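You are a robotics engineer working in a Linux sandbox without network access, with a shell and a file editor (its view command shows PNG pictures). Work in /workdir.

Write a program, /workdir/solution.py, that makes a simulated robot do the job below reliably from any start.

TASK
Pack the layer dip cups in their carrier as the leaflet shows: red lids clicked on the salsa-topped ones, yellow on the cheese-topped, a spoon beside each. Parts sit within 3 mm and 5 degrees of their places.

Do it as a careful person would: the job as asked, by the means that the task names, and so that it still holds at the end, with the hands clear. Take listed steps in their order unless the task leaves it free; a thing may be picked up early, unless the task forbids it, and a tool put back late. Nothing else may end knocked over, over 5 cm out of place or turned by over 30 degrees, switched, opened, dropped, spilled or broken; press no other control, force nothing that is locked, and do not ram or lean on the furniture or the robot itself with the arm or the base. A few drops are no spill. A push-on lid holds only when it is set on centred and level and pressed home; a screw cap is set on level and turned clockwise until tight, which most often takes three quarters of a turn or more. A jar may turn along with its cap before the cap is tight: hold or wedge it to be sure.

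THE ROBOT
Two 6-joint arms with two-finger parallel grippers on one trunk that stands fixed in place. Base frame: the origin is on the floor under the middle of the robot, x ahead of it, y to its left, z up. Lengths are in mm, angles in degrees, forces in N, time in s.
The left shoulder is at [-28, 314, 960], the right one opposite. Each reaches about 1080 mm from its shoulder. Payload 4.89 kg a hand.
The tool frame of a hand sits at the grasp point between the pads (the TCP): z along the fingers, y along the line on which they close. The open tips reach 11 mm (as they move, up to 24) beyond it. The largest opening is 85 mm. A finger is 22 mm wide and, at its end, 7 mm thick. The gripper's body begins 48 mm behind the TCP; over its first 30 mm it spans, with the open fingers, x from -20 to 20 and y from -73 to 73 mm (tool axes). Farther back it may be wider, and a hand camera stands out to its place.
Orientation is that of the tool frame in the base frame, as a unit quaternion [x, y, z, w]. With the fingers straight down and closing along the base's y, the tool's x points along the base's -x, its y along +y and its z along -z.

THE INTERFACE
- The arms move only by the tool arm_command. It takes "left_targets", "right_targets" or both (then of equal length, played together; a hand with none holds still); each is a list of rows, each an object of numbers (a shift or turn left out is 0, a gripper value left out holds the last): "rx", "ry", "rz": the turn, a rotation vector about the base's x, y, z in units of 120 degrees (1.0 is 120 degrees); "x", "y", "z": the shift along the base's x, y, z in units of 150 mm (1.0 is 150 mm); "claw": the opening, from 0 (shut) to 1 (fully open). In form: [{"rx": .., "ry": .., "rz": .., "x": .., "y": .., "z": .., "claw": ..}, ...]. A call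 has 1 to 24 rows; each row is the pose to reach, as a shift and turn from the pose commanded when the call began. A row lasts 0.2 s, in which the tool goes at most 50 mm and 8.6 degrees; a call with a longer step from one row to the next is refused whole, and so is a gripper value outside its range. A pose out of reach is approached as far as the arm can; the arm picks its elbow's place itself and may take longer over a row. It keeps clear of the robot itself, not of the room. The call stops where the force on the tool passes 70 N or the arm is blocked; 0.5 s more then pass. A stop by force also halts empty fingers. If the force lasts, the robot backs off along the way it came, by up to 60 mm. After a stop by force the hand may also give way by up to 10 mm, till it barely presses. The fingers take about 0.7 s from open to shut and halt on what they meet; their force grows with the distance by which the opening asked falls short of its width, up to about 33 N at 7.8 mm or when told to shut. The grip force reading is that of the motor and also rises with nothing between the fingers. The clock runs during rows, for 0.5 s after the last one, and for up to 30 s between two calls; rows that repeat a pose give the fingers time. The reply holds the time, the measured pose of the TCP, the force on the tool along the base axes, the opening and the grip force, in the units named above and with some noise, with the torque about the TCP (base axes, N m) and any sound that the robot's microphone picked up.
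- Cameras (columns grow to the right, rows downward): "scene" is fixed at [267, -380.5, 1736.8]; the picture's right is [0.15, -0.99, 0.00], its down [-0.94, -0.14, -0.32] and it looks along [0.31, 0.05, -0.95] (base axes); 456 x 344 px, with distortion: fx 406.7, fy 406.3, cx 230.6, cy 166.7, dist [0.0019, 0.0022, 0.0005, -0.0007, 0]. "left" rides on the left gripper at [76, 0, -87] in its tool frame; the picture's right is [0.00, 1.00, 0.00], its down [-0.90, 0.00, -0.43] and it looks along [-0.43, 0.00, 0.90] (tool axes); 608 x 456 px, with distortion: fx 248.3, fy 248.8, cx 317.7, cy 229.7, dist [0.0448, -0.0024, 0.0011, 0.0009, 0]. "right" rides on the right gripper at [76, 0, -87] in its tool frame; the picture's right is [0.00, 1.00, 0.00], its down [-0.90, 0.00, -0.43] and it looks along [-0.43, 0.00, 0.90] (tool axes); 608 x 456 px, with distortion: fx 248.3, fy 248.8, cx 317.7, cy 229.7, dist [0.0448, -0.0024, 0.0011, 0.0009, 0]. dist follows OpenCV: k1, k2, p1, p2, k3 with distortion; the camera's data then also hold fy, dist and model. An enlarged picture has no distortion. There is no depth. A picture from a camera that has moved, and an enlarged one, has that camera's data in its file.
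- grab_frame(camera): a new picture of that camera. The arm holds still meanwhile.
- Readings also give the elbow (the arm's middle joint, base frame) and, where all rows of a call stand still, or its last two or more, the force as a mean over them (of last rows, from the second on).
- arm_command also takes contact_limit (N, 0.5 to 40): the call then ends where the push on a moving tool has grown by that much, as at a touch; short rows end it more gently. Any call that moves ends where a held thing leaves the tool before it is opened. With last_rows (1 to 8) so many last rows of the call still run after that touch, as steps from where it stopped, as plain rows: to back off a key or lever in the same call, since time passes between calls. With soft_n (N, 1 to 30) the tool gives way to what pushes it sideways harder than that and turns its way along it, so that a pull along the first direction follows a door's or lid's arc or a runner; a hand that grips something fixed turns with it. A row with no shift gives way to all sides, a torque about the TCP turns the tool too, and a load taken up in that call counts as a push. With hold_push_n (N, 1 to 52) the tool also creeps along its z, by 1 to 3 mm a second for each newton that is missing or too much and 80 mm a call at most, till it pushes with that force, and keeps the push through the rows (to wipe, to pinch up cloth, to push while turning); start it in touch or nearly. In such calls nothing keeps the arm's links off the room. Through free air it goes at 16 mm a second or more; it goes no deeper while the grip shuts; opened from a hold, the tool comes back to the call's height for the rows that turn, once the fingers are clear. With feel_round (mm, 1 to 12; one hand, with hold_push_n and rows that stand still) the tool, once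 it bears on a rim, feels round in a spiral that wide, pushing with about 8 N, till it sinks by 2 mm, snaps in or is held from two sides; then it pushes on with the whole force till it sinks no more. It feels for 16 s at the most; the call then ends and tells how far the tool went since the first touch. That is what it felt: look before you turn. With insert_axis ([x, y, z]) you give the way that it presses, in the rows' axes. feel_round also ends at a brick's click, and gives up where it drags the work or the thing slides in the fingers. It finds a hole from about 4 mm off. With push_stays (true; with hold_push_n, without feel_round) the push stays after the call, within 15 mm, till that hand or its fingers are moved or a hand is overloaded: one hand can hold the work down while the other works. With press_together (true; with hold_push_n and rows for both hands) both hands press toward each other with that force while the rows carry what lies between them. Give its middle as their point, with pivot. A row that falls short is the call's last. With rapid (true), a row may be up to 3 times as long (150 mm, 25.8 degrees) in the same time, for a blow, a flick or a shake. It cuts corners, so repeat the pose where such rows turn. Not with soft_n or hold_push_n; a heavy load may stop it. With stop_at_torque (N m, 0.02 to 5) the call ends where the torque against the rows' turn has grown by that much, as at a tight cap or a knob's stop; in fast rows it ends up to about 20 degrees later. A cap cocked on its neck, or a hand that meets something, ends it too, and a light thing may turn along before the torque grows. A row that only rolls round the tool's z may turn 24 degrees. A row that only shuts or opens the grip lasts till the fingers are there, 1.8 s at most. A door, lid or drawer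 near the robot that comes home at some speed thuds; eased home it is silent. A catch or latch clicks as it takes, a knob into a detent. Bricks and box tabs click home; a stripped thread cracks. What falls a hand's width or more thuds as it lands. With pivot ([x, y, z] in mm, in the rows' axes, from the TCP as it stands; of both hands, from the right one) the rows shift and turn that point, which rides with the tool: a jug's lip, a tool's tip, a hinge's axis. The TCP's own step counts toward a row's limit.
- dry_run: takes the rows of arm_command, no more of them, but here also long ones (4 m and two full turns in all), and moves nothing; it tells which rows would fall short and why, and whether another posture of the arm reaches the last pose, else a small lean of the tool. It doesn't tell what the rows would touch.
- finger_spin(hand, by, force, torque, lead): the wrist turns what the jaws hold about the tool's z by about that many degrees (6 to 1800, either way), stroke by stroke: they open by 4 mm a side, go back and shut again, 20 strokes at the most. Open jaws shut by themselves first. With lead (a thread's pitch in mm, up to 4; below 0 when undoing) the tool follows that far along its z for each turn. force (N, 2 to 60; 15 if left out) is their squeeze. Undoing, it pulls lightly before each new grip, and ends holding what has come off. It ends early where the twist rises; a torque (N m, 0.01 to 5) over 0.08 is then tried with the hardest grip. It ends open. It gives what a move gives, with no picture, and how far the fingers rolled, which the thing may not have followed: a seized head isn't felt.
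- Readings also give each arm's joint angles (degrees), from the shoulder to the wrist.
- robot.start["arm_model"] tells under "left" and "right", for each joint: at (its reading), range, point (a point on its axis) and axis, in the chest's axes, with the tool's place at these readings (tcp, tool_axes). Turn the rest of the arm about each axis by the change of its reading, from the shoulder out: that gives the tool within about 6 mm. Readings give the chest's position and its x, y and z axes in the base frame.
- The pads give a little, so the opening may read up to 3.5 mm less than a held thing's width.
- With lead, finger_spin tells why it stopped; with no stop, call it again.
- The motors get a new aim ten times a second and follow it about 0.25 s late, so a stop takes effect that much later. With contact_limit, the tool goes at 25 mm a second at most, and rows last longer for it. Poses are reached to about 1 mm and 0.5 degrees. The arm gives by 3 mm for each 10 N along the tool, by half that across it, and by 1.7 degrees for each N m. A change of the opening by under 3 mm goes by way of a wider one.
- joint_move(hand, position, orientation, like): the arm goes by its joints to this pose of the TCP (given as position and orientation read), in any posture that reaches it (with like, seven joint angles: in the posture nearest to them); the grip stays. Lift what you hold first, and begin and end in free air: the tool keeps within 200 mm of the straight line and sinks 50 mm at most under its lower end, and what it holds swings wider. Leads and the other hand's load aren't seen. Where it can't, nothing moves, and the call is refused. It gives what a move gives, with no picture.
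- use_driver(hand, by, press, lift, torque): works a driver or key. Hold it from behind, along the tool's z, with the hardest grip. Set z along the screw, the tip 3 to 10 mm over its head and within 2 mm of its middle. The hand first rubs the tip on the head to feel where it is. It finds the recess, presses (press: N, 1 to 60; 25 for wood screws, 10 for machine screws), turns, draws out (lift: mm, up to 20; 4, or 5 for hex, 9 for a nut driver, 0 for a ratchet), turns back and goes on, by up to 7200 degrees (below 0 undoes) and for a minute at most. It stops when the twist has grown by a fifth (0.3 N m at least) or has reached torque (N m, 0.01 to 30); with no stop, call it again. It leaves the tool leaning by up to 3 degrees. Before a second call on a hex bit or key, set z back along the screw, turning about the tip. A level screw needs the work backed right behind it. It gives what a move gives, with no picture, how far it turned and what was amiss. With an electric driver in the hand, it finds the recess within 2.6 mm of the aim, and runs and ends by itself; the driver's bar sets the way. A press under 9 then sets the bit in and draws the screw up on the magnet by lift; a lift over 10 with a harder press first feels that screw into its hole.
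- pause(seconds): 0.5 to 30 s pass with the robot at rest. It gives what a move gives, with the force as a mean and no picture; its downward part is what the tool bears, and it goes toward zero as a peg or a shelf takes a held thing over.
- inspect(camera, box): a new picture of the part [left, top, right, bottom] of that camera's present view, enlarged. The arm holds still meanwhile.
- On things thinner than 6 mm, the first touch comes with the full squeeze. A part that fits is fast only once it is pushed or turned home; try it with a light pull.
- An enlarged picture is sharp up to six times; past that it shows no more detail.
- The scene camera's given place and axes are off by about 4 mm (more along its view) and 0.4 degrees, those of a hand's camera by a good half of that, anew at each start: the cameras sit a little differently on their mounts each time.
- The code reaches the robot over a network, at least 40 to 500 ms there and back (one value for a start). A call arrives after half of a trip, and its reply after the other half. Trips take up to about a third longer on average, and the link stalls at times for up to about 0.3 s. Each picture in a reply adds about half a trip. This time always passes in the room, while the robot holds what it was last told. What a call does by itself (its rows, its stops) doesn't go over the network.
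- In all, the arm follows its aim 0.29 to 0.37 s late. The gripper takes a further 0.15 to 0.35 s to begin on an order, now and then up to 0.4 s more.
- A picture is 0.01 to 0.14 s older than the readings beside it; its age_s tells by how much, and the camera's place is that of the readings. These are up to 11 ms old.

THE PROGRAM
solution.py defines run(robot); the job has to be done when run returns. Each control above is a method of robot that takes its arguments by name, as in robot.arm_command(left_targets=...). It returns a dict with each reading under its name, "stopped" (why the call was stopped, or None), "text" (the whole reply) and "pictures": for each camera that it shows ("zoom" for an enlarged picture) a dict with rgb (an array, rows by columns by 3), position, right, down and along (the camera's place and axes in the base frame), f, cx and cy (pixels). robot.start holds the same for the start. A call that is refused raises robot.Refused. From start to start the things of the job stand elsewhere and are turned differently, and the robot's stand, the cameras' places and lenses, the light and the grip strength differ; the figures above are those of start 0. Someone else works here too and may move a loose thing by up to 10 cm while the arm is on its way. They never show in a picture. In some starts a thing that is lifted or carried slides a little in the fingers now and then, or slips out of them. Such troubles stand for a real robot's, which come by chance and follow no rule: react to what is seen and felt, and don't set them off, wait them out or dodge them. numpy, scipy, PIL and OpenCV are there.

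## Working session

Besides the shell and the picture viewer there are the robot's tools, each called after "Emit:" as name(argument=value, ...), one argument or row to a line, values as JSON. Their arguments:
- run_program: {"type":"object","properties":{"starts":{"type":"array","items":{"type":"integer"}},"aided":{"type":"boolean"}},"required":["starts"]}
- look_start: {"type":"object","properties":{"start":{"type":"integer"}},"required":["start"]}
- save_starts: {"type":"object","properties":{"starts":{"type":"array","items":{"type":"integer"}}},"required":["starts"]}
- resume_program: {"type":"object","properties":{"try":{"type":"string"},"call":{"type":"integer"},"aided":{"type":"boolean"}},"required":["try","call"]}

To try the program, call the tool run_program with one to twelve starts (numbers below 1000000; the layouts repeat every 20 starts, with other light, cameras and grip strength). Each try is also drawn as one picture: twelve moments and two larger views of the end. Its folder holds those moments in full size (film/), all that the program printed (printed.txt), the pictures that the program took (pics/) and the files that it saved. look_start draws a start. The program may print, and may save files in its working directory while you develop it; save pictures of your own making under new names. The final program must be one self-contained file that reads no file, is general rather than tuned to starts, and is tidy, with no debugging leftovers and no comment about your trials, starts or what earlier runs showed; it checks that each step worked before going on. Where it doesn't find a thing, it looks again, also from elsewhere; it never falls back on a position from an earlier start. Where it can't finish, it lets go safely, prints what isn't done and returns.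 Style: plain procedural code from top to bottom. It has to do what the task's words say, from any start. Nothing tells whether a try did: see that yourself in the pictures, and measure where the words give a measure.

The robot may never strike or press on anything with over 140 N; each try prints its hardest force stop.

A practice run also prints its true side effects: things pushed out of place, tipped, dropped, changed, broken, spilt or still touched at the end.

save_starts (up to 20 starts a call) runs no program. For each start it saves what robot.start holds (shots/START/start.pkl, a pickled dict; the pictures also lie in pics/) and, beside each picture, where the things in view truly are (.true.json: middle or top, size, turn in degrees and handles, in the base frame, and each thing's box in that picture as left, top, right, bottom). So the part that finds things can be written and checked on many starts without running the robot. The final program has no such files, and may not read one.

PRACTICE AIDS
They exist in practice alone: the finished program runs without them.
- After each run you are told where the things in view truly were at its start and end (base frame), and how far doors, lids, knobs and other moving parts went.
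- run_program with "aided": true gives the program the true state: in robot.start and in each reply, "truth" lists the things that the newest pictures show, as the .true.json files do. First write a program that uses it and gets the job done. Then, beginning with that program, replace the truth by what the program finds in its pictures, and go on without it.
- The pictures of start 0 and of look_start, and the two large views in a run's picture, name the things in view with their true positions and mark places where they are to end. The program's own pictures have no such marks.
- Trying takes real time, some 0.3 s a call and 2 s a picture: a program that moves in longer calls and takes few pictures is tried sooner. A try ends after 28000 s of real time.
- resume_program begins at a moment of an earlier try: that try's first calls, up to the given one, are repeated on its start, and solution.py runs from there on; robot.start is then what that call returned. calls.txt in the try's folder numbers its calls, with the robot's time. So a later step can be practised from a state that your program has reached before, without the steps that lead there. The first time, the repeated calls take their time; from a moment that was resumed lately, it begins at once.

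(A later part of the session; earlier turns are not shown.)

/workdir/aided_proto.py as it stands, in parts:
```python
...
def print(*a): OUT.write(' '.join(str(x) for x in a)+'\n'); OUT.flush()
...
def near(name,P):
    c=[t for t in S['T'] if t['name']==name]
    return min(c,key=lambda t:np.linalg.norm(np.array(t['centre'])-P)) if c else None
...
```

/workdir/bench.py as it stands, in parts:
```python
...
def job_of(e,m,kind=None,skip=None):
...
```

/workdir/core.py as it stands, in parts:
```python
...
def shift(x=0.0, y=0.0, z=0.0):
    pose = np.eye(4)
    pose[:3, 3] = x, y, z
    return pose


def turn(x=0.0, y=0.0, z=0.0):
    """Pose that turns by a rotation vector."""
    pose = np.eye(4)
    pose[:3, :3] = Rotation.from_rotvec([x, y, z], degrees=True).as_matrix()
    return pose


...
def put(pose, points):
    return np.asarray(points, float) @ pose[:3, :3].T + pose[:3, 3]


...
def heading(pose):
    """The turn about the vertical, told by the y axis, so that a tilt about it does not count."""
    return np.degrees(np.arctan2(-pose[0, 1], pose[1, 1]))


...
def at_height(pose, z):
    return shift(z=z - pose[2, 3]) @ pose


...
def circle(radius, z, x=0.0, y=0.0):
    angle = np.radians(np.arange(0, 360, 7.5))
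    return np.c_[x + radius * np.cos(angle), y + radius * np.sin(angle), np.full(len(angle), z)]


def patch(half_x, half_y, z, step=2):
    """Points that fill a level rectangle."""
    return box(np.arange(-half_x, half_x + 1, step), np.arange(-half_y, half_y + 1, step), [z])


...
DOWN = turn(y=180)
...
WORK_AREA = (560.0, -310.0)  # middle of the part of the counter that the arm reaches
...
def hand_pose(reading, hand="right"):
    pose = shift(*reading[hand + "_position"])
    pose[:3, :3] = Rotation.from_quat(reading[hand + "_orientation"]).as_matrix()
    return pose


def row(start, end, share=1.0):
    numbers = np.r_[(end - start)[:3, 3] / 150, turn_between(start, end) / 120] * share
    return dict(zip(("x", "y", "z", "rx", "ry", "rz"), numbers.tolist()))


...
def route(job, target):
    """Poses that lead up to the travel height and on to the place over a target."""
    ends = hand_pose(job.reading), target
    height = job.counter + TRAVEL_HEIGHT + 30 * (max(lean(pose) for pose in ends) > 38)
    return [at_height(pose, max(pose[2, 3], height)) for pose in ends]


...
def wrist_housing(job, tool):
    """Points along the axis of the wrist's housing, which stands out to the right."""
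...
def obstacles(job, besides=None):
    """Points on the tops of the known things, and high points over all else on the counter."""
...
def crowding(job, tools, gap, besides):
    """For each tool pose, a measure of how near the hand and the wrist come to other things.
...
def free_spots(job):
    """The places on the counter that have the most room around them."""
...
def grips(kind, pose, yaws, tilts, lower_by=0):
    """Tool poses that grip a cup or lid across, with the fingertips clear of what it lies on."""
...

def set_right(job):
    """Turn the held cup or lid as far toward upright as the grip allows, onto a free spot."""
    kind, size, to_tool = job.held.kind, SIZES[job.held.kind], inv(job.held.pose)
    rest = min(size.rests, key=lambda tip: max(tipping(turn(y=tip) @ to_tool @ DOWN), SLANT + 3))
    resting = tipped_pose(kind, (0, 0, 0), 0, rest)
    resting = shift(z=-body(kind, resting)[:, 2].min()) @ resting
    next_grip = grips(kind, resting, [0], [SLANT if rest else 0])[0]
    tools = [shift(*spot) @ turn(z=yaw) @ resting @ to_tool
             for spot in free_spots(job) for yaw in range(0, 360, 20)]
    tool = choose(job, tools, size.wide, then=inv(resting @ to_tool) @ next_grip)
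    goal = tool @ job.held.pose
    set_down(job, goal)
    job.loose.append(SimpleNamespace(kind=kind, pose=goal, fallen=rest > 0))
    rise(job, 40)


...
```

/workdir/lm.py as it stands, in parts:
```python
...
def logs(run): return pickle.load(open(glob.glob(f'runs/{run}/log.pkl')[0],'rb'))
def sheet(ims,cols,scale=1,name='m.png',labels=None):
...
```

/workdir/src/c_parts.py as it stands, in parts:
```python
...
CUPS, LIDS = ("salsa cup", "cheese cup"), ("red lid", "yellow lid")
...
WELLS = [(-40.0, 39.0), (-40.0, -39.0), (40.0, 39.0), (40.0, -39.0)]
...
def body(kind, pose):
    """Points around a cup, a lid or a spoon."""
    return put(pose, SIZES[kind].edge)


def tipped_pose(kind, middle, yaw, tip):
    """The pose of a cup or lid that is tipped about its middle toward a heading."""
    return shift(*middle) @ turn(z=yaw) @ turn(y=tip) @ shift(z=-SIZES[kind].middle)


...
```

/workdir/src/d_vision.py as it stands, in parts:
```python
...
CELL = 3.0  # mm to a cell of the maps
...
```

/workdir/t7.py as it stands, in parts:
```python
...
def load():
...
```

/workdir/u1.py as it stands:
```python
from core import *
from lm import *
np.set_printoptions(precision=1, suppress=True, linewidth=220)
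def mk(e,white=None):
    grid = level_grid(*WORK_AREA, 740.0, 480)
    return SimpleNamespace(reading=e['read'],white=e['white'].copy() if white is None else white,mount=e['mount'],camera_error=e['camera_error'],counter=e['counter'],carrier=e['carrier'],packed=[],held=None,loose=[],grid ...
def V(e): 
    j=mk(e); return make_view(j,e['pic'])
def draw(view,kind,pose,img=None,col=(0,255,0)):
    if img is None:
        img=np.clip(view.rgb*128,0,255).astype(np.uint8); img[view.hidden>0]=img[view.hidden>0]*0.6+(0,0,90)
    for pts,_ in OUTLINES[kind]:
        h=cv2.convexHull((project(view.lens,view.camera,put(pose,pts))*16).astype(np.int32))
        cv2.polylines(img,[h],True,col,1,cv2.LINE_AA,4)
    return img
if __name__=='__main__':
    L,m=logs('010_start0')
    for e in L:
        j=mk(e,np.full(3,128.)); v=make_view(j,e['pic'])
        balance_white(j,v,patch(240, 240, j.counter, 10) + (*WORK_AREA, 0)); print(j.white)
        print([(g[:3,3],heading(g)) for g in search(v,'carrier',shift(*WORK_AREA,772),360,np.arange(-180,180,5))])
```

Emit:
run_program(
  starts=[0,1,2,4,5,6],
  aided=true,
)

```text
start 0: the program ran to its end; ended at 2610 s after 2331 calls; force stops 0; side effects: none; picture: runs/017_start0/film.png
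truly, at the start (base frame, mm): cup carrier middle [685.0, -335.0, 756.0], turned -90.0 degrees; hot dip cup middle [754.0, -132.0, 774.0], turned -108.0 degrees; tasting spoon middle [487.0, -273.0, 793.0], turned -58.0 degrees; hot dip cup middle [485.0, -163.0, 774.0], turned -76.0 degrees; tasting spoon middle [507.0, -305.0, 793.0], turned -58.0 degrees; mild dip cup middle [665.0, -164.0, 774.0], turned 21.0 degrees; tasting spoon middle [527.0, -338.0, 793.0], turned -58.0 degrees; mild dip cup middle [574.0, -142.0, 774.0], turned 40.0 degrees; tasting spoon middle [547.0, -370.0, 793.0], turned -58.0 degrees; red cup lid middle [657.0, -536.0, 747.0], turned -175.0 degrees; red cup lid middle [541.0, -474.0, 747.0], turned -57.0 degrees; yellow cup lid middle [514.0, -575.0, 747.0], turned 103.0 degrees; yellow cup lid middle [760.0, -586.0, 747.0], turned -114.0 degrees; auger middle [665.0, -55.0, 839.0], turned -90.0 degrees; heat knob middle [505.0, -20.0, 749.0], turned -90.0 degrees; auger bearing middle [580.0, -40.0, 757.0], turned -90.0 degrees
truly, at the end (base frame, mm): cup carrier middle [685.0, -335.0, 756.0], turned -90.0 degrees; hot dip cup middle [725.0, -295.0, 778.0], turned -139.0 degrees; tasting spoon middle [487.0, -273.0, 793.0], turned -58.0 degrees; hot dip cup middle [646.0, -295.0, 778.0], turned -148.0 degrees; tasting spoon middle [507.0, -305.0, 793.0], turned -58.0 degrees; mild dip cup middle [724.0, -376.0, 778.0], turned 21.0 degrees; tasting spoon middle [527.0, -338.0, 793.0], turned -58.0 degrees; mild dip cup middle [646.0, -375.0, 778.0], turned 91.0 degrees; tasting spoon middle [547.0, -370.0, 793.0], turned -58.0 degrees; red cup lid middle [646.0, -295.0, 811.0], turned -116.0 degrees; red cup lid middle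 [725.0, -295.0, 811.0], turned -78.0 degrees; yellow cup lid middle [450.0, -668.0, 747.0], turned -169.0 degrees; yellow cup lid middle [724.0, -376.0, 811.0], turned -144.0 degrees; small fountain tier middle [501.0, 305.0, 755.0], turned -90.0 degrees; medium fountain tier middle [570.0, 417.0, 756.0], turned -90.0 degrees; auger middle [665.0, -55.0, 839.0], turned -90.0 degrees
Not done: a yellow lid is not in its place, as it is out of reach.
CHECK BAD worst 78.0 tilt 0 [('yellow cup lid', [450.0, -668.0, 747.0], 180), ('yellow cup lid', 40.0, -39.0)]

start 1: the program ran to its end; ended at 1462 s after 771 calls; force stops 0; side effects: none; picture: runs/017_start1/film.png
truly, at the start (base frame, mm): cup carrier middle [755.0, -301.0, 756.0], turned -90.0 degrees; hot dip cup middle [805.0, -99.0, 774.0], turned -99.0 degrees; tasting spoon middle [543.0, -201.0, 793.0], turned -87.0 degrees; hot dip cup middle [486.0, -19.0, 774.0], turned 4.0 degrees; tasting spoon middle [545.0, -239.0, 793.0], turned -87.0 degrees; mild dip cup middle [717.0, -130.0, 774.0], turned -20.0 degrees; tasting spoon middle [548.0, -277.0, 793.0], turned -87.0 degrees; mild dip cup middle [554.0, -93.0, 774.0], turned 5.0 degrees; tasting spoon middle [550.0, -315.0, 793.0], turned -87.0 degrees; red cup lid middle [634.0, -556.0, 747.0], turned 86.0 degrees; red cup lid middle [684.0, -475.0, 747.0], turned -104.0 degrees; yellow cup lid middle [571.0, -404.0, 747.0], turned -8.0 degrees; yellow cup lid middle [854.0, -546.0, 747.0], turned 123.0 degrees; auger middle [715.0, -5.0, 839.0], turned -90.0 degrees; heat knob middle [555.0, 30.0, 749.0], turned -90.0 degrees; auger bearing middle [630.0, 10.0, 757.0], turned -90.0 degrees
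truly, at the end (base frame, mm): cup carrier middle [755.0, -300.0, 756.0], turned -90.0 degrees; hot dip cup middle [794.0, -260.0, 778.0], turned -99.0 degrees; tasting spoon middle [543.0, -201.0, 793.0], turned -87.0 degrees; hot dip cup middle [716.0, -261.0, 778.0], turned 167.0 degrees; tasting spoon middle [545.0, -239.0, 793.0], turned -87.0 degrees; mild dip cup middle [795.0, -341.0, 778.0], turned -98.0 degrees; tasting spoon middle [548.0, -277.0, 793.0], turned -87.0 degrees; mild dip cup middle [716.0, -341.0, 778.0], turned -86.0 degrees; tasting spoon middle [550.0, -315.0, 793.0], turned -87.0 degrees; red cup lid middle [716.0, -261.0, 811.0], turned 54.0 degrees; red cup lid middle [794.0, -260.0, 811.0], turned -26.0 degrees; yellow cup lid middle [795.0, -341.0, 811.0], turned -83.0 degrees; yellow cup lid middle [716.0, -341.0, 811.0], turned 75.0 degrees; small fountain tier middle [551.0, 355.0, 755.0], turned -90.0 degrees; thumb nut middle [565.0, 160.0, 751.0], turned -90.0 degrees; spoon rest middle [546.0, -256.0, 752.0], turned -87.0 degrees
CHECK ok worst 1.4 tilt 0 []

start 2: the program ran to its end; ended at 1196 s after 569 calls; force stops 0; side effects: none; picture: runs/017_start2/film.png
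truly, at the start (base frame, mm): cup carrier middle [766.0, -367.0, 756.0], turned -88.0 degrees; hot dip cup middle [806.0, -131.0, 774.0], turned -110.0 degrees; tasting spoon middle [610.0, -244.0, 793.0], turned -94.0 degrees; hot dip cup middle [524.0, -172.0, 774.0], turned 24.0 degrees; tasting spoon middle [607.0, -281.0, 793.0], turned -94.0 degrees; mild dip cup middle [713.0, -168.0, 774.0], turned 6.0 degrees; tasting spoon middle [604.0, -319.0, 793.0], turned -94.0 degrees; mild dip cup middle [613.0, -149.0, 774.0], turned -101.0 degrees; tasting spoon middle [601.0, -357.0, 793.0], turned -94.0 degrees; red cup lid middle [718.0, -559.0, 747.0], turned 36.0 degrees; red cup lid middle [546.0, -435.0, 747.0], turned 133.0 degrees; yellow cup lid middle [592.0, -544.0, 747.0], turned -178.0 degrees; yellow cup lid middle [853.0, -573.0, 747.0], turned -135.0 degrees; auger middle [715.0, -55.0, 839.0], turned -90.0 degrees; heat knob middle [555.0, -20.0, 749.0], turned -90.0 degrees; thumb nut middle [565.0, 48.0, 751.0], turned -90.0 degrees
truly, at the end (base frame, mm): cup carrier middle [766.0, -366.0, 756.0], turned -88.0 degrees; hot dip cup middle [804.0, -324.0, 778.0], turned -153.0 degrees; tasting spoon middle [610.0, -244.0, 793.0], turned -94.0 degrees; hot dip cup middle [725.0, -328.0, 778.0], turned -37.0 degrees; tasting spoon middle [607.0, -281.0, 793.0], turned -94.0 degrees; mild dip cup middle [806.0, -405.0, 778.0], turned 4.0 degrees; tasting spoon middle [604.0, -319.0, 793.0], turned -94.0 degrees; mild dip cup middle [729.0, -407.0, 778.0], turned -89.0 degrees; tasting spoon middle [601.0, -357.0, 793.0], turned -94.0 degrees; red cup lid middle [804.0, -324.0, 811.0], turned 16.0 degrees; red cup lid middle [725.0, -328.0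, 811.0], turned 89.0 degrees; yellow cup lid middle [806.0, -405.0, 811.0], turned 175.0 degrees; yellow cup lid middle [729.0, -407.0, 811.0], turned -178.0 degrees; small fountain tier middle [551.0, 305.0, 755.0], turned -90.0 degrees; medium fountain tier middle [620.0, 417.0, 756.0], turned -90.0 degrees; auger middle [715.0, -55.0, 839.0], turned -90.0 degrees
CHECK ok worst 0.9 tilt 0 []

start 4: the program ran to its end; ended at 1218 s after 689 calls; force stops 0; side effects: none; picture: runs/017_start4/film.png
truly, at the start (base frame, mm): cup carrier middle [645.0, -288.0, 756.0], turned -100.0 degrees; hot dip cup middle [711.0, -103.0, 774.0], turned -78.0 degrees; tasting spoon middle [417.0, -201.0, 793.0], turned -87.0 degrees; hot dip cup middle [436.0, -127.0, 774.0], turned -73.0 degrees; tasting spoon middle [419.0, -239.0, 793.0], turned -87.0 degrees; mild dip cup middle [635.0, -86.0, 774.0], turned 0.0 degrees; tasting spoon middle [421.0, -277.0, 793.0], turned -87.0 degrees; mild dip cup middle [519.0, -96.0, 774.0], turned 75.0 degrees; tasting spoon middle [424.0, -315.0, 793.0], turned -87.0 degrees; red cup lid middle [633.0, -466.0, 747.0], turned -87.0 degrees; red cup lid middle [527.0, -535.0, 747.0], turned 22.0 degrees; yellow cup lid middle [475.0, -439.0, 747.0], turned 120.0 degrees; yellow cup lid middle [658.0, -560.0, 747.0], turned -63.0 degrees; auger middle [615.0, -5.0, 839.0], turned -90.0 degrees; auger bearing middle [530.0, 10.0, 757.0], turned -90.0 degrees; auger rest middle [615.0, -5.0, 754.0], turned -90.0 degrees
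truly, at the end (base frame, mm): cup carrier middle [645.0, -288.0, 756.0], turned -100.0 degrees; hot dip cup middle [691.0, -255.0, 778.0], turned -73.0 degrees; tasting spoon middle [417.0, -201.0, 793.0], turned -87.0 degrees; hot dip cup middle [614.0, -241.0, 778.0], turned 174.0 degrees; tasting spoon middle [419.0, -239.0, 793.0], turned -87.0 degrees; mild dip cup middle [600.0, -321.0, 778.0], turned -89.0 degrees; tasting spoon middle [421.0, -277.0, 793.0], turned -87.0 degrees; mild dip cup middle [678.0, -334.0, 778.0], turned 80.0 degrees; tasting spoon middle [424.0, -315.0, 793.0], turned -87.0 degrees; red cup lid middle [691.0, -255.0, 811.0], turned -28.0 degrees; red cup lid middle [614.0, -241.0, 811.0], turned -17.0 degrees; yellow cup lid middle [678.0, -334.0, 811.0], turned 124.0 degrees; yellow cup lid middle [600.0, -321.0, 811.0], turned -66.0 degrees; small fountain tier middle [451.0, 355.0, 755.0], turned -90.0 degrees; medium fountain tier middle [520.0, 467.0, 756.0], turned -90.0 degrees; thumb nut middle [465.0, 160.0, 751.0], turned -90.0 degrees
CHECK ok worst 1.5 tilt 0 []

start 5: the program ran to its end; ended at 3116 s after 3046 calls; force stops 0; side effects: none; picture: runs/017_start5/film.png
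truly, at the start (base frame, mm): cup carrier middle [585.0, -235.0, 756.0], turned -90.0 degrees; hot dip cup middle [655.0, -33.0, 774.0], turned -78.0 degrees; tasting spoon middle [406.0, -163.0, 793.0], turned -97.0 degrees; hot dip cup middle [388.0, -6.0, 774.0], turned 37.0 degrees; tasting spoon middle [402.0, -201.0, 793.0], turned -97.0 degrees; mild dip cup middle [573.0, -52.0, 774.0], turned -18.0 degrees; tasting spoon middle [397.0, -238.0, 793.0], turned -97.0 degrees; mild dip cup middle [480.0, -61.0, 774.0], turned 60.0 degrees; tasting spoon middle [393.0, -276.0, 793.0], turned -97.0 degrees; red cup lid middle [564.0, -455.0, 747.0], turned -97.0 degrees; red cup lid middle [471.0, -489.0, 747.0], turned -6.0 degrees; yellow cup lid middle [382.0, -449.0, 747.0], turned -109.0 degrees; yellow cup lid middle [660.0, -428.0, 747.0], turned -102.0 degrees; auger middle [565.0, 45.0, 839.0], turned -90.0 degrees; auger bearing middle [480.0, 60.0, 757.0], turned -90.0 degrees; auger rest middle [565.0, 45.0, 754.0], turned -90.0 degrees
truly, at the end (base frame, mm): cup carrier middle [585.0, -235.0, 756.0], turned -90.0 degrees; hot dip cup middle [545.0, -195.0, 778.0], turned -174.0 degrees; tasting spoon middle [406.0, -163.0, 793.0], turned -97.0 degrees; hot dip cup middle [623.0, -195.0, 778.0], turned 39.0 degrees; tasting spoon middle [402.0, -201.0, 793.0], turned -97.0 degrees; mild dip cup middle [546.0, -275.0, 778.0], turned 5.0 degrees; tasting spoon middle [397.0, -238.0, 793.0], turned -97.0 degrees; mild dip cup middle [623.0, -276.0, 778.0], turned 74.0 degrees; tasting spoon middle [393.0, -276.0, 793.0], turned -97.0 degrees; red cup lid middle [449.0, -26.0, 769.0], turned -144.0 degrees; red cup lid middle [623.0, -195.0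, 811.0], turned -51.0 degrees; yellow cup lid middle [623.0, -276.0, 811.0], turned -92.0 degrees; yellow cup lid middle [571.0, -514.0, 747.0], turned 58.0 degrees; small fountain tier middle [401.0, 405.0, 755.0], turned -90.0 degrees; fountain base middle [552.0, 295.0, 789.0], turned -90.0 degrees; thumb nut middle [415.0, 210.0, 751.0], turned -90.0 degrees
Not done: a red lid is not in its place, as it could not be picked up.
Not done: a yellow lid is not in its place, as it is out of reach.
CHECK BAD worst 77.0 tilt 0 [('red cup lid', [449.0, -26.0, 769.0], 91), ('yellow cup lid', [571.0, -514.0, 747.0], 180), ('red cup lid', -40.0, -39.0), ('yellow cup lid', 40.0, -39.0)]

start 6: the program ran to its end; ended at 1387 s after 659 calls; force stops 0; side effects: dip lid1 on the floor; picture: runs/017_start6/film.png
truly, at the start (base frame, mm): cup carrier middle [608.0, -296.0, 756.0], turned -89.0 degrees; hot dip cup middle [658.0, -114.0, 774.0], turned -105.0 degrees; tasting spoon middle [450.0, -202.0, 793.0], turned -83.0 degrees; hot dip cup middle [365.0, -49.0, 774.0], turned -144.0 degrees; tasting spoon middle [454.0, -239.0, 793.0], turned -83.0 degrees; mild dip cup middle [578.0, -123.0, 774.0], turned 16.0 degrees; tasting spoon middle [459.0, -277.0, 793.0], turned -83.0 degrees; mild dip cup middle [456.0, -84.0, 774.0], turned 54.0 degrees; tasting spoon middle [464.0, -315.0, 793.0], turned -83.0 degrees; red cup lid middle [550.0, -549.0, 747.0], turned 112.0 degrees; red cup lid middle [421.0, -399.0, 747.0], turned 80.0 degrees; yellow cup lid middle [391.0, -557.0, 747.0], turned -131.0 degrees; yellow cup lid middle [654.0, -484.0, 747.0], turned -89.0 degrees; auger middle [565.0, -5.0, 839.0], turned -90.0 degrees;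 auger bearing middle [480.0, 10.0, 757.0], turned -90.0 degrees; heat knob middle [405.0, 30.0, 749.0], turned -90.0 degrees
truly, at the end (base frame, mm): cup carrier middle [608.0, -296.0, 756.0], turned -89.0 degrees; hot dip cup middle [647.0, -255.0, 778.0], turned -104.0 degrees; tasting spoon middle [450.0, -202.0, 793.0], turned -83.0 degrees; hot dip cup middle [433.0, -425.0, 763.0], turned -128.0 degrees; tasting spoon middle [454.0, -239.0, 793.0], turned -83.0 degrees; mild dip cup middle [570.0, -337.0, 778.0], turned -85.0 degrees; tasting spoon middle [459.0, -277.0, 793.0], turned -83.0 degrees; mild dip cup middle [648.0, -336.0, 778.0], turned 83.0 degrees; tasting spoon middle [464.0, -315.0, 793.0], turned -83.0 degrees; red cup lid middle [647.0, -255.0, 811.0], turned 69.0 degrees; red cup lid middle [-1234.0, 2679.0, 29.0], turned 2.0 degrees; yellow cup lid middle [570.0, -337.0, 811.0], turned -68.0 degrees; yellow cup lid middle [648.0, -336.0, 811.0], turned -105.0 degrees; small fountain tier middle [401.0, 355.0, 755.0], turned -90.0 degrees; fountain base middle [553.0, 245.0, 789.0], turned -90.0 degrees; medium fountain tier middle [470.0, 467.0, 756.0], turned -90.0 degrees
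Not done: a salsa cup is not in its place, as no salsa cup is to be seen.
Not done: a lid has no cup to go on.
CHECK BAD worst 78.7 tilt 0 [('hot dip cup', [433.0, -425.0, 763.0], 85), ('red cup lid', [-1234.0, 2679.0, 29.0], 91), ('hot dip cup', -40.0, -39.0), ('red cup lid', -40.0, -39.0)]
```

```bash
cd /workdir && for s in 0 1 2 4 5 6; do echo "== $s"; grep -E "DROP|set_right|STUCK|take |-> False gap|pack [a-z]+ (cup|lid)|left the tool|heard: [^s]|survey" runs/017_start$s/out.txt | grep -v "STUCK dropped" | sed -E 's/ +/ /g; s/(<\[)[^>]*\] /</; s/\.[0-9]+//g; s/NOTE //; s/\[[^]]*\]$//; s/pack (...).*/\n\1/; s/DROP.*/D/; s/take .* l([0-9]+)>/t\1/; s/set_right/R/; s/heard: thud/!/; s/survey.*/S/; s/STUCK it is out of reach/OOR/' | awk '{printf "%s ", $0}' | sed -E 's/ +/ /g' | cut -c1-1300; echo; done
```

```text
== 0
 29 S 34 sal 61 t0 68 D 98 t0 123 sal 153 t85 157 R 206 t0 214 D 251 t85 255 R 310 t85 313 R 361 t0 386 che 405 t0 412 D 441 t0 467 che 494 t0 501 D 532 t0 557 red 580 t0 587 D 618 t0 645 red 668 t0 676 D 713 t0 717 R 772 t90 776 R 828 t0 856 yel 880 t0 887 D 920 t0 945 yel 978 t0 981 R 981 OOR 981 OOR 981 OOR 1051 t0 1055 R 1055 OOR 1055 OOR 1055 OOR 1122 t0 1126 R 1126 OOR 1126 OOR 1126 OOR 1193 t0 1197 R 1197 OOR 1197 OOR 1197 OOR 1264 t0 1268 R 1268 OOR 1268 OOR 1268 OOR 1336 t0 1339 R 1339 OOR 1339 OOR 1339 OOR 1408 t0 1412 R 1412 OOR 1412 OOR 1412 OOR 1482 t0 1486 R 1486 OOR 1486 OOR 1486 OOR 1555 t0 1559 R 1559 OOR 1559 OOR 1559 OOR 1627 t0 1631 R 1631 OOR 1631 OOR 1631 OOR 1700 t0 1704 R 1704 OOR 1704 OOR 1704 OOR 1745 yel 1773 t0 1776 R 1776 OOR 1776 OOR 1776 OOR 1843 t0 1847 R 1847 OOR 1847 OOR 1847 OOR 1914 t0 1918 R 1918 OOR 1918 OOR 1918 OOR 1986 t0 1990 R 1990 OOR 1990 OOR 1990 OOR 2058 t0 2062 R 2062 OOR 2062 OOR 2062 OOR 2129 t0 2133 R 2133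 OOR 2133 OOR 2133 OOR 2200 t0 2204 R 2204 OOR 2204 OOR 2204 OOR 2272 t0 2276 R 2276 OOR 2276 OOR 2276 OOR 2343 t0 2347 R 2347 OOR 2347 OOR 2347 OOR 2414 t0 2418 R 2418 OOR 2418 OOR 2418 OOR 2487 t0 2491 R 2491 OOR 2491 OOR 2491 OOR 2558 t0 2561 R 2561 OOR 2561 OOR 2561 OOR 

== 1
 25 S 30 sal 52 t0 60 D 90 t0 116 sal 143 t85 147 R 197 t85 200 R 248 t85 253 R 301 t85 305 R 356 t85 360 R 410 t85 414 R 463 t85 467 R 517 t85 521 R 570 t85 573 R 621 t85 625 R 672 t85 676 R 725 t85 729 R 752 che 771 t0 778 D 810 t0 835 che 855 t0 863 D 863 ! 906 t85 910 R 955 t0 982 sal 1009 t85 1013 R 1058 t0 1065 D 1096 t0 1120 red 1142 t0 1150 D 1182 t0 1208 red 1228 t0 1234 D 1262 t0 1287 yel 1307 t0 1317 D 1317 ! 1348 t0 1375 yel 1399 t0 1405 D 1430 t0 

== 2
 34 S 40 sal 71 t0 80 D 114 t0 143 sal 172 S 269 t85 273 R 335 t85 340 R 392 t0 401 D 434 t0 471 che 494 t0 502 D 504 stopped in row 1 (right hand): the held thing left the tool; the commanded pose is now the measured one 537 t0 574 che 597 t0 605 D 647 t85 652 R 713 t85 717 R 770 t0 798 red 823 t0 834 D 868 t0 897 red 922 t0 931 D 967 t0 995 yel 1020 t0 1029 D 1063 t0 1096 yel 1121 t0 1128 D 1161 t0 

== 4
 27 S 31 sal 56 t0 65 D 65 ! 74 S 129 t0 155 sal 182 t85 186 R 240 t85 244 R 303 t85 307 R 355 t0 362 D 362 ! 391 t0 416 che 436 t0 443 D 472 t0 499 che 706 t85 710 R 734 che 762 t85 766 R 811 t0 819 D 847 t0 874 red 894 t0 901 D 933 t0 961 red 984 t0 991 D 991 ! 1020 t0 1048 yel 1069 t0 1077 D 1105 t0 1132 yel 1153 t0 1159 D 1188 t0 

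== 5
 24 S 29 sal 51 t0 58 D 85 t0 109 sal 127 t0 134 D 162 t0 188 che 207 t0 214 D 242 t0 269 che 294 t85 298 R 351 t85 354 R 400 t0 407 D 444 t85 447 R 499 t85 503 R 548 t0 572 red 592 t0 600 D 600 ! 631 t0 657 red 682 t0 686 R 744 t90 748 R 793 t90 797 R 841 t90 845 R 914 t90 918 R 918 OOR 918 OOR 918 OOR 972 t90 976 R 976 OOR 976 OOR 976 OOR 1028 t90 1032 R 1032 OOR 1032 OOR 1032 OOR 1083 t90 1087 R 1087 OOR 1087 OOR 1087 OOR 1139 t90 1143 R 1177 yel 1202 t0 1207 D 1234 t0 1260 yel 1280 t0 1288 D 1288 ! 1323 t0 1327 R 1327 OOR 1327 OOR 1327 OOR 1386 t0 1389 R 1389 OOR 1389 OOR 1389 OOR 1449 t0 1453 R 1453 OOR 1453 OOR 1453 OOR 1510 t0 1514 R 1514 OOR 1514 OOR 1514 OOR 1573 t0 1577 R 1577 OOR 1577 OOR 1577 OOR 1635 t0 1638 R 1638 OOR 1638 OOR 1638 OOR 1698 t0 1702 R 1702 OOR 1702 OOR 1702 OOR 1761 t0 1765 R 1765 OOR 1765 OOR 1765 OOR 1825 t0 1829 R 1829 OOR 1829 OOR 1829 OOR 1887 t0 1891 R 1891 OOR 1891 OOR 1891 OOR 1948 t0 1952 R 1952 OOR 1952 OOR 1952 OOR 1985 red 2015 t90 2019 R 2063 t90 2067 R 2110 t90 2114 R 2177 t90 2181 R 2224 t90 2227 R 2291 t90 2295 R 2338 t90 2342 R 2365 yel 2390 t0 2394 R 2394 OOR 2394 OOR 2394 OOR 2452 t0 2455 R 2455 OOR 2455 OOR 2455 OOR 2514 t0 2518 R 2518 OOR 2518 OOR 2518 OOR 2576 t0 2580 R 2580 OOR 2580 OOR 2580 OOR 2639 t0 2642 R 2642 OOR 2642 OOR

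== 6
 29 S 34 sal 62 t0 71 D 106 t0 132 sal 301 t85 305 R 360 t85 363 R 418 t85 422 R 449 che 471 t0 480 D 480 ! 488 S 546 t0 572 che 600 t85 603 R 658 t85 662 R 711 t0 720 D 720 ! 757 t85 762 R 817 t85 821 R 869 t0 895 sal 915 t0 923 D 923 !, thud, thud 931 S 938 S 979 S 1021 S 1049 S 1088 STUCK no salsa cup is to be seen 1088 red 1153 t0 1158 D 1189 t0 1215 yel 1237 t0 1243 D 1273 t0 1298 yel 1320 t0 1326 D 1354 t0 
```

```bash
cd /workdir && awk '$1>1288 && $1<1330' runs/017_start5/out.txt | grep -E "choose|take|set_right|skin|close_in" | cut -c1-150; awk '$1>945 && $1<985' runs/017_start0/out.txt | grep -E "choose|take|set_right|skin|close_in" | cut -c1-150;  awk '$1>140 && $1<310' runs/017_start1/out.txt | grep -E "choose|take|set_right" | cut -c1-150; awk '$1>680 && $1<920' runs/017_start5/out.txt | grep -E "choose|take|set_right" | cut -c1-150; grep -E "^ *[0-9]+.* 13(2[0-9])" runs/017_start5/calls.txt | head -8 | cut -c1-250; grep -m1 front runs/017_start5/out.txt
```

```text
1296.5       skin yellow lid [ 569.7 -510.   747.6  127.7  180. ] share 1.00 err [-0.3 -1.   0.6] truetilt 180 n4000 pic119
1296.5     close_in yellow lid <[ 575.7 -504.   764.5] h45 l45.0> 68
1303.2       skin yellow lid [ 570.2 -508.4  747.6  228.4  180. ] share 1.00 err [0.2 0.6 0.6] truetilt 180 n4000 pic120
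1315.5       skin yellow lid [ 570.3 -508.1  747.6   15.5  180. ] share 1.00 err [0.3 0.9 0.6] truetilt 180 n4000 pic121
1323.7     take yellow lid <[ 570.3 -508.1  754.6] h45 l0.0>
1327.7     set_right
 945.6     choose <[ 452.9 -657.7  764.1] h90 l45.0>
 945.6     close_in yellow lid <[ 452.9 -657.7  764.1] h90 l45.0> 68
 952.2       skin yellow lid [ 453.  -664.   747.2   46.6  180. ] share 1.00 err [0.  1.  0.2] truetilt 180 n4000 pic103
 952.2     close_in yellow lid <[ 453.  -655.5  764.1] h90 l45.0> 68
 958.0       skin yellow lid [ 453.5 -663.6  747.2  238.2  180. ] share 1.00 err [0.5 1.4 0.2] truetilt 180 n4000 pic104
 970.6       skin yellow lid [ 453.  -664.1  747.2   48.2  180. ] share 1.00 err [0.  0.9 0.2] truetilt 180 n4000 pic105
 978.0     take yellow lid <[ 453.  -664.1  754.2] h90 l0.0>
 981.8     set_right
 143.6     take salsa cup <[465.2  40.9 760. ] h57 l85.2>
 147.4     set_right
 147.4       choose <[ 621.9 -103.5  763.8] h-20 l12.1>
 172.5     choose <[ 642.8 -111.   763.1] h-20 l0.0>
 197.0     take salsa cup <[606.2 -97.3 760. ] h-18 l85.2>
 200.8     set_right
 200.8       choose <[641.9 -71.6 764. ] h-40 l0.0>
 224.5     choose <[659.1 -86.  764.9] h-40 l0.0>
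 248.8     take salsa cup <[613.4 -47.9 760. ] h-42 l85.2>
 253.0     set_right
 253.0       choose <[659.  -86.  764.3] h-40 l0.1>
 276.5     choose <[659.1 -86.  764.9] h-40 l0.0>
 301.6     take salsa cup <[614.5 -49.1 760. ] h-42 l85.2>
 305.6     set_right
 305.6       choose <[659.2 -85.7 765. ] h-40 l0.3>
 682.2     take red lid <[ 522.2 -442.7  754.6] h30 l0.0>
 686.4     set_right
 686.4       choose <[424.4 -24.3 778.1] h-20 l45.4>
 721.1     choose <[439.2 -38.3 781.5] h-20 l0.0>
 744.4     take red lid <[445.1 -40.3 769.5] h160 l90.0>
 748.1     set_right
 748.1       choose <[439.5 -30.3 781.5] h40 l0.4>
 771.2     choose <[440.  -30.  781.5] h40 l0.0>
 793.9     take red lid <[442.7 -21.8 769.5] h-141 l90.0>
 797.9     set_right
 797.9       choose <[440.2 -29.9 781. ] h40 l0.5>
 819.5     choose <[440.  -30.  781.5] h40 l0.0>
 841.4     take red lid <[445.8 -27.9 769.5] h-140 l90.0>
 845.1     set_right
 845.1       choose <[440.  -30.1 782.5] h40 l0.4>
 888.4     choose <[438.5 -32.8 781.2] h-139 l12.0>
 914.1     take red lid <[434.7 -35.4 769.5] h40 l90.0>
 918.1     set_right
966 1321.5 s arm_command
967 1322.6 s arm_command
968 1323.7 s arm_command
969 1325.9 s arm_command
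970 1327.7 s arm_command
971 1329.1 s dry_run
972 1329.2 s dry_run
973 1329.3 s dry_run
   7.0   wall -595.0 front 321.0
```

```bash
cd /workdir && cat core.py > solution.py && cat >> solution.py <<'E'

def run(robot):
    r=robot.start; cur=hand_pose(r); print(r['right_joint angles'] if 'right_joint angles' in r else list(r), cur[:3,3], heading(cur))
    job=SimpleNamespace(reading=r,counter=740.6)
    rows=[row(cur,at_height(cur,980))]
    print('rise', robot.dry_run(right_targets=rows)['text'][:300])
    for yaw in (-120,-60,-20,20,60,120):
      for tilt in (-45,45):
        t=shift(440,-30,780)@turn(z=yaw)@turn(y=tilt)@DOWN
        rows=[row(cur,p) for p in route(job,t)+[t]]
        print(yaw,tilt,robot.dry_run(right_targets=rows)['text'][:260].replace('\n',' / '))
E
```

```text
(no output)
```

Emit:
resume_program(
  try="017_start5",
  call=970,
)

```text
start 5: the program ran to its end; ended at 1329 s after 13 calls; force stops 0; side effects: dip lid3 is still touched; picture: runs/018_start5/film.png
truly, at the start (base frame, mm): cup carrier middle [585.0, -235.0, 756.0], turned -90.0 degrees; hot dip cup middle [655.0, -33.0, 774.0], turned -78.0 degrees; tasting spoon middle [406.0, -163.0, 793.0], turned -97.0 degrees; hot dip cup middle [388.0, -6.0, 774.0], turned 37.0 degrees; tasting spoon middle [402.0, -201.0, 793.0], turned -97.0 degrees; mild dip cup middle [573.0, -52.0, 774.0], turned -18.0 degrees; tasting spoon middle [397.0, -238.0, 793.0], turned -97.0 degrees; mild dip cup middle [480.0, -61.0, 774.0], turned 60.0 degrees; tasting spoon middle [393.0, -276.0, 793.0], turned -97.0 degrees; red cup lid middle [564.0, -455.0, 747.0], turned -97.0 degrees; red cup lid middle [471.0, -489.0, 747.0], turned -6.0 degrees; yellow cup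 lid middle [382.0, -449.0, 747.0], turned -109.0 degrees; yellow cup lid middle [660.0, -428.0, 747.0], turned -102.0 degrees; auger middle [565.0, 45.0, 839.0], turned -90.0 degrees; auger bearing middle [480.0, 60.0, 757.0], turned -90.0 degrees; auger rest middle [565.0, 45.0, 754.0], turned -90.0 degrees
truly, at the end (base frame, mm): cup carrier middle [585.0, -235.0, 756.0], turned -90.0 degrees; hot dip cup middle [545.0, -195.0, 778.0], turned -174.0 degrees; tasting spoon middle [406.0, -163.0, 793.0], turned -97.0 degrees; hot dip cup middle [623.0, -195.0, 778.0], turned 39.0 degrees; tasting spoon middle [402.0, -201.0, 793.0], turned -97.0 degrees; mild dip cup middle [546.0, -275.0, 778.0], turned 5.0 degrees; tasting spoon middle [397.0, -238.0, 793.0], turned -97.0 degrees; mild dip cup middle [623.0, -276.0, 778.0], turned 74.0 degrees; tasting spoon middle [393.0, -276.0, 793.0], turned -97.0 degrees; red cup lid middle [440.0, -30.0, 769.0], turned 129.0 degrees; red cup lid middle [623.0, -195.0, 811.0], turned -51.0 degrees; yellow cup lid middle [623.0, -276.0, 811.0], turned -92.0 degrees; yellow cup lid middle [569.0, -508.0, 792.0], turned 63.0 degrees; dip pack leaflet middle [842.0, -321.0, 873.0], turned -81.0 degrees; spoon rest middle [400.0, -217.0, 752.0], turned -97.0 degrees; small fountain tier middle [401.0, 405.0, 755.0], turned -90.0 degrees
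[-8.7, 36.5, 0.0, 97.0, 103.0, 124.6, -44.0] [ 575.3 -502.4  809.4] 44.99323114314242
rise every row is in reach
-120 -45 every row is in reach
-120 45 every row is in reach
-60 -45 every row is in reach
-60 45 every row is in reach
-20 -45 every row is in reach
-20 45 every row is in reach
20 -45 every row is in reach
20 45 every row is in reach
60 -45 every row is in reach
60 45 every row is in reach
120 -45 every row is in reach
120 45 every row is in reach
```

```bash
cd /workdir && cat > sp.py <<'E'
from bench import *
import re
def job_at(run,i):
    L,m=logs(run); e=L[i]; j=job_of(e,m)
    w=[l for l in open(f'runs/{run}/out.txt') if ' front ' in l][-1].split(); j.wall=float(w[2]); j.front=float(w[4]); j.bumps=[]
    j.shoulder=np.array([-28,-314,960.]); 
    T={}
    for x in L[:i+1]:
        for t in x['truth']:
            if t['name']=='spoon rest': j.loose=[l for l in j.loose if l.kind!='rack']+[SimpleNamespace(kind='rack',pose=shift(*t['centre'])@shift(z=12)@turn(z=t['yaw']),fallen=False)]
    return j,e
if __name__=='__main__':
  ims=[]
  for run,i in (('017_start5',16),('017_start1',16),('017_start0',16),('017_start6',16)):
    j,e=job_at(run,i); j.loose=[l for l in j.loose if l.kind=='rack']
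    img=np.zeros(j.clear.shape+(3,),np.uint8); img[j.clear]=90
    for p in obstacles(j):
        r,c=np.round((p[:2]-j.grid[0,0,:2])/CELL).astype(int)
        if 0<=r<img.shape[0] and 0<=c<img.shape[1]: img[r,c]=(255,60,60) if p[2]>900 else (60,255,60)
    for p in free_spots(j):
        r,c=np.round((p[:2]-j.grid[0,0,:2])/CELL).astype(int); cv2.circle(img,(int(c),int(r)),3,(255,255,0),-1)
    ims.append(cv2.resize(img,None,fx=2,fy=2,interpolation=0)[:,:]); print(run,j.wall,j.front,free_spots(j)[:,:2].tolist())
  sheet(ims,2,1.0)
E
python sp.py
```

```text
017_start5 -595.0 321.0 [[480.0, -470.0], [520.0, -470.0], [560.0, -470.0], [600.0, -470.0], [640.0, -470.0], [440.0, -470.0], [440.0, -430.0], [680.0, -470.0]]
017_start1 -643.0 468.0 [[600.0, -510.0], [640.0, -510.0], [760.0, -510.0], [720.0, -510.0], [680.0, -510.0], [760.0, -550.0], [640.0, -550.0], [600.0, -550.0]]
017_start0 -694.0 420.0 [[560.0, -550.0], [600.0, -590.0], [640.0, -590.0], [720.0, -590.0], [760.0, -590.0], [560.0, -590.0], [680.0, -590.0], [600.0, -550.0]]
017_start6 -646.0 324.0 [[440.0, -510.0], [480.0, -510.0], [440.0, -470.0], [680.0, -510.0], [640.0, -510.0], [600.0, -510.0], [560.0, -510.0], [520.0, -510.0]]
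```

View /workdir/m.png

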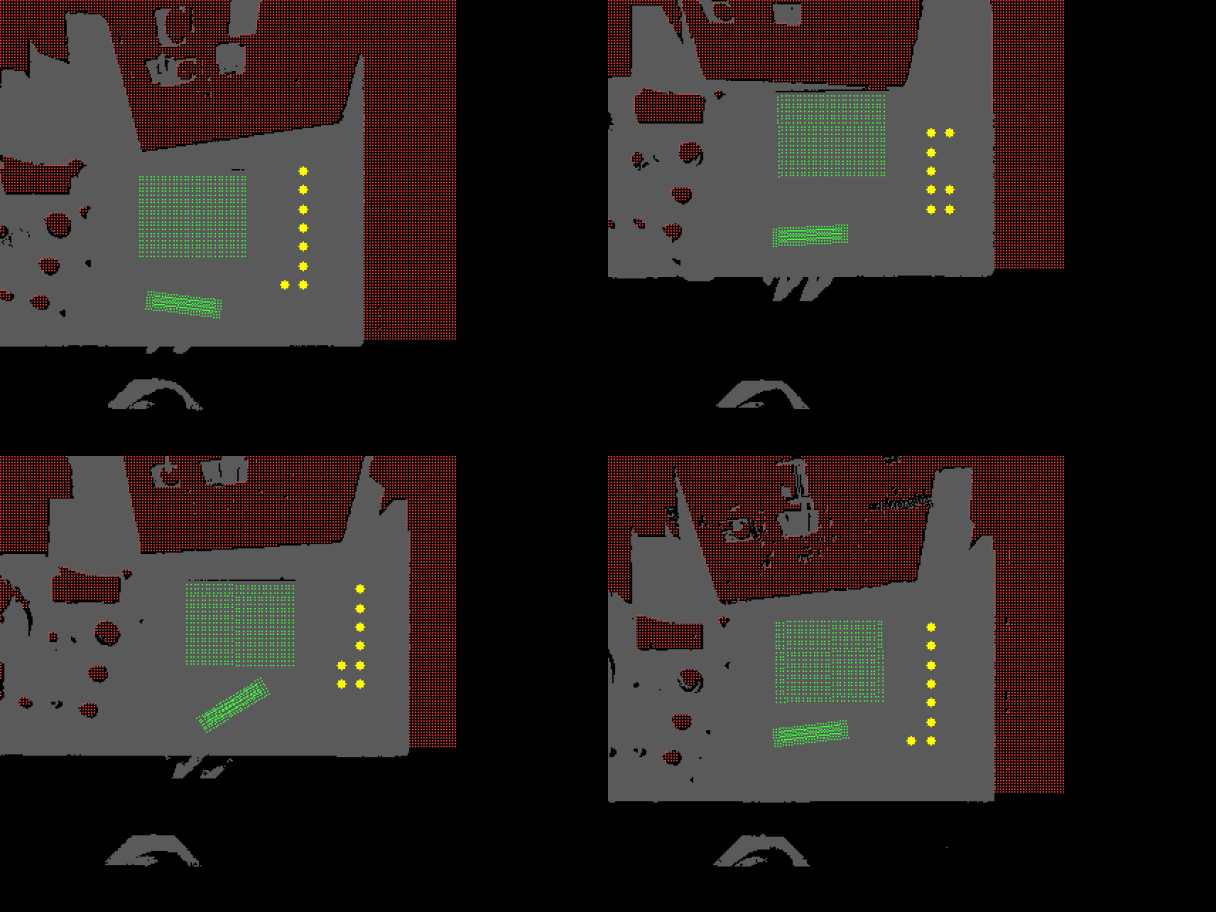

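```bash
cd /workdir && python - <<'E'
import pickle
s=pickle.load(open('shots/0/start.pkl','rb')); print(s['arm_model']['right']['point'][0], s['chest position'])
E
cat > sp2.py <<'E'
from sp import *
def wall_ok(job,t):
    near,*_,far=wrist_housing(job,t)
    return abs(heading(t))<=150 and far[1]-0.24*abs(far[0]-near[0])>=job.wall+25 and 450<norm(put(t,(0,0,-242))-job.shoulder)<830
for run,i,kind in (('017_start1',16,'salsa cup'),('017_start5',16,'salsa cup'),('017_start0',16,'salsa cup'),('017_start6',16,'salsa cup'),('017_start4',16,'salsa cup'),('017_start5',16,'red lid'),('017_start0',16,'red lid')):
    j,e=job_at(run,i); j.shoulder=np.array([-28,-180,960.])
    L,m=logs(run); T={}
    for x in L[:22]:
        for t in x['truth']: T[tuple(t['centre'])]=t
    j2=job_of({**e,'truth':list(T.values())},m); j.loose=[l for l in j.loose if l.kind=='rack']+[l for l in j2.loose if kind in CUPS or l.kind in LIDS]
    j.loose.remove([l for l in j.loose if l.kind==kind][0])
    if kind in LIDS: j.packed=[SimpleNamespace(kind='salsa cup',pose=shift(x,y,-28)) for x,y in WELLS]
    spots=patch(200,280,j.counter,40)+(*WORK_AREA,0)
    room=np.minimum(cdist(spots[:,:2],obstacles(j)[:,:2]).min(axis=1),spots[:,0]-j.front); spots=spots[room>45]
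    rest=85.2 if kind in CUPS else 90
    R=tipped_pose(kind,(0,0,0),0,rest); R=shift(z=-body(kind,R)[:,2].min())@R
    res=[];t0=time.time()
    for name,gs in (('next',[grips(kind,R,[0],[45])[0]]),('both',[grips(kind,R,[0],[45])[0],grips(kind,R,[0],[0 if kind in CUPS else -45])[0]])):
        c=[]
        for s in spots:
            for y in range(-140,141,20):
                ts=[shift(*s)@turn(z=y)@g for g in gs]
                if all(wall_ok(j,t) for t in ts): c.append((crowding(j,ts,64,None).sum(),s[0],s[1],y))
        c.sort(); res.append((name,len(c),sum(x[0]<.5 for x in c),np.round(c[:2],1).tolist()))
    print(run,kind,len(spots),res,round(time.time()-t0))
E
python sp2.py
```

```text
[60.0, -420.0, 0.0] [0.2, 0.0, 959.9]
017_start1 salsa cup 18 [('next', 120, np.int64(40), [[0.0, 520.0, -590.0, 40.0], [0.0, 520.0, -590.0, 80.0]]), ('both', 78, np.int64(13), [[0.0, 520.0, -510.0, 40.0], [0.0, 520.0, -510.0, 60.0]])] 1
017_start5 salsa cup 17 [('next', 97, np.int64(37), [[0.0, 400.0, -350.0, -20.0], [0.0, 560.0, -550.0, 80.0]]), ('both', 49, np.int64(6), [[0.0, 400.0, -350.0, -20.0], [0.0, 440.0, -390.0, -140.0]])] 1
017_start0 salsa cup 6 [('next', 47, np.int64(6), [[0.0, 480.0, -390.0, -140.0], [0.0, 480.0, -390.0, -120.0]]), ('both', 41, np.int64(0), [[0.8, 480.0, -430.0, -140.0], [1.4, 480.0, -390.0, -100.0]])] 1
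017_start6 salsa cup 13 [('next', 71, np.int64(24), [[0.0, 480.0, -510.0, 80.0], [0.0, 480.0, -510.0, 100.0]]), ('both', 42, np.int64(4), [[0.0, 480.0, -510.0, 80.0], [0.0, 480.0, -510.0, 100.0]])] 1
017_start4 salsa cup 16 [('next', 119, np.int64(19), [[0.0, 440.0, -590.0, 40.0], [0.0, 480.0, -190.0, -20.0]]), ('both', 107, np.int64(2), [[0.2, 440.0, -550.0, 100.0], [0.3, 480.0, -190.0, -40.0]])] 2
017_start5 red lid 33 [('next', 264, np.int64(92), [[0.0, 400.0, -550.0, 80.0], [0.0, 400.0, -350.0, -120.0]]), ('both', 104, np.int64(2), [[0.0, 440.0, -390.0, 40.0], [0.4, 520.0, -430.0, 20.0]])] 3
017_start0 red lid 28 [('next', 267, np.int64(124), [[0.0, 480.0, -390.0, -140.0], [0.0, 480.0, -390.0, -120.0]]), ('both', 148, np.int64(4), [[0.0, 560.0, -150.0, -40.0], [0.2, 560.0, -190.0, -40.0]])] 3
```

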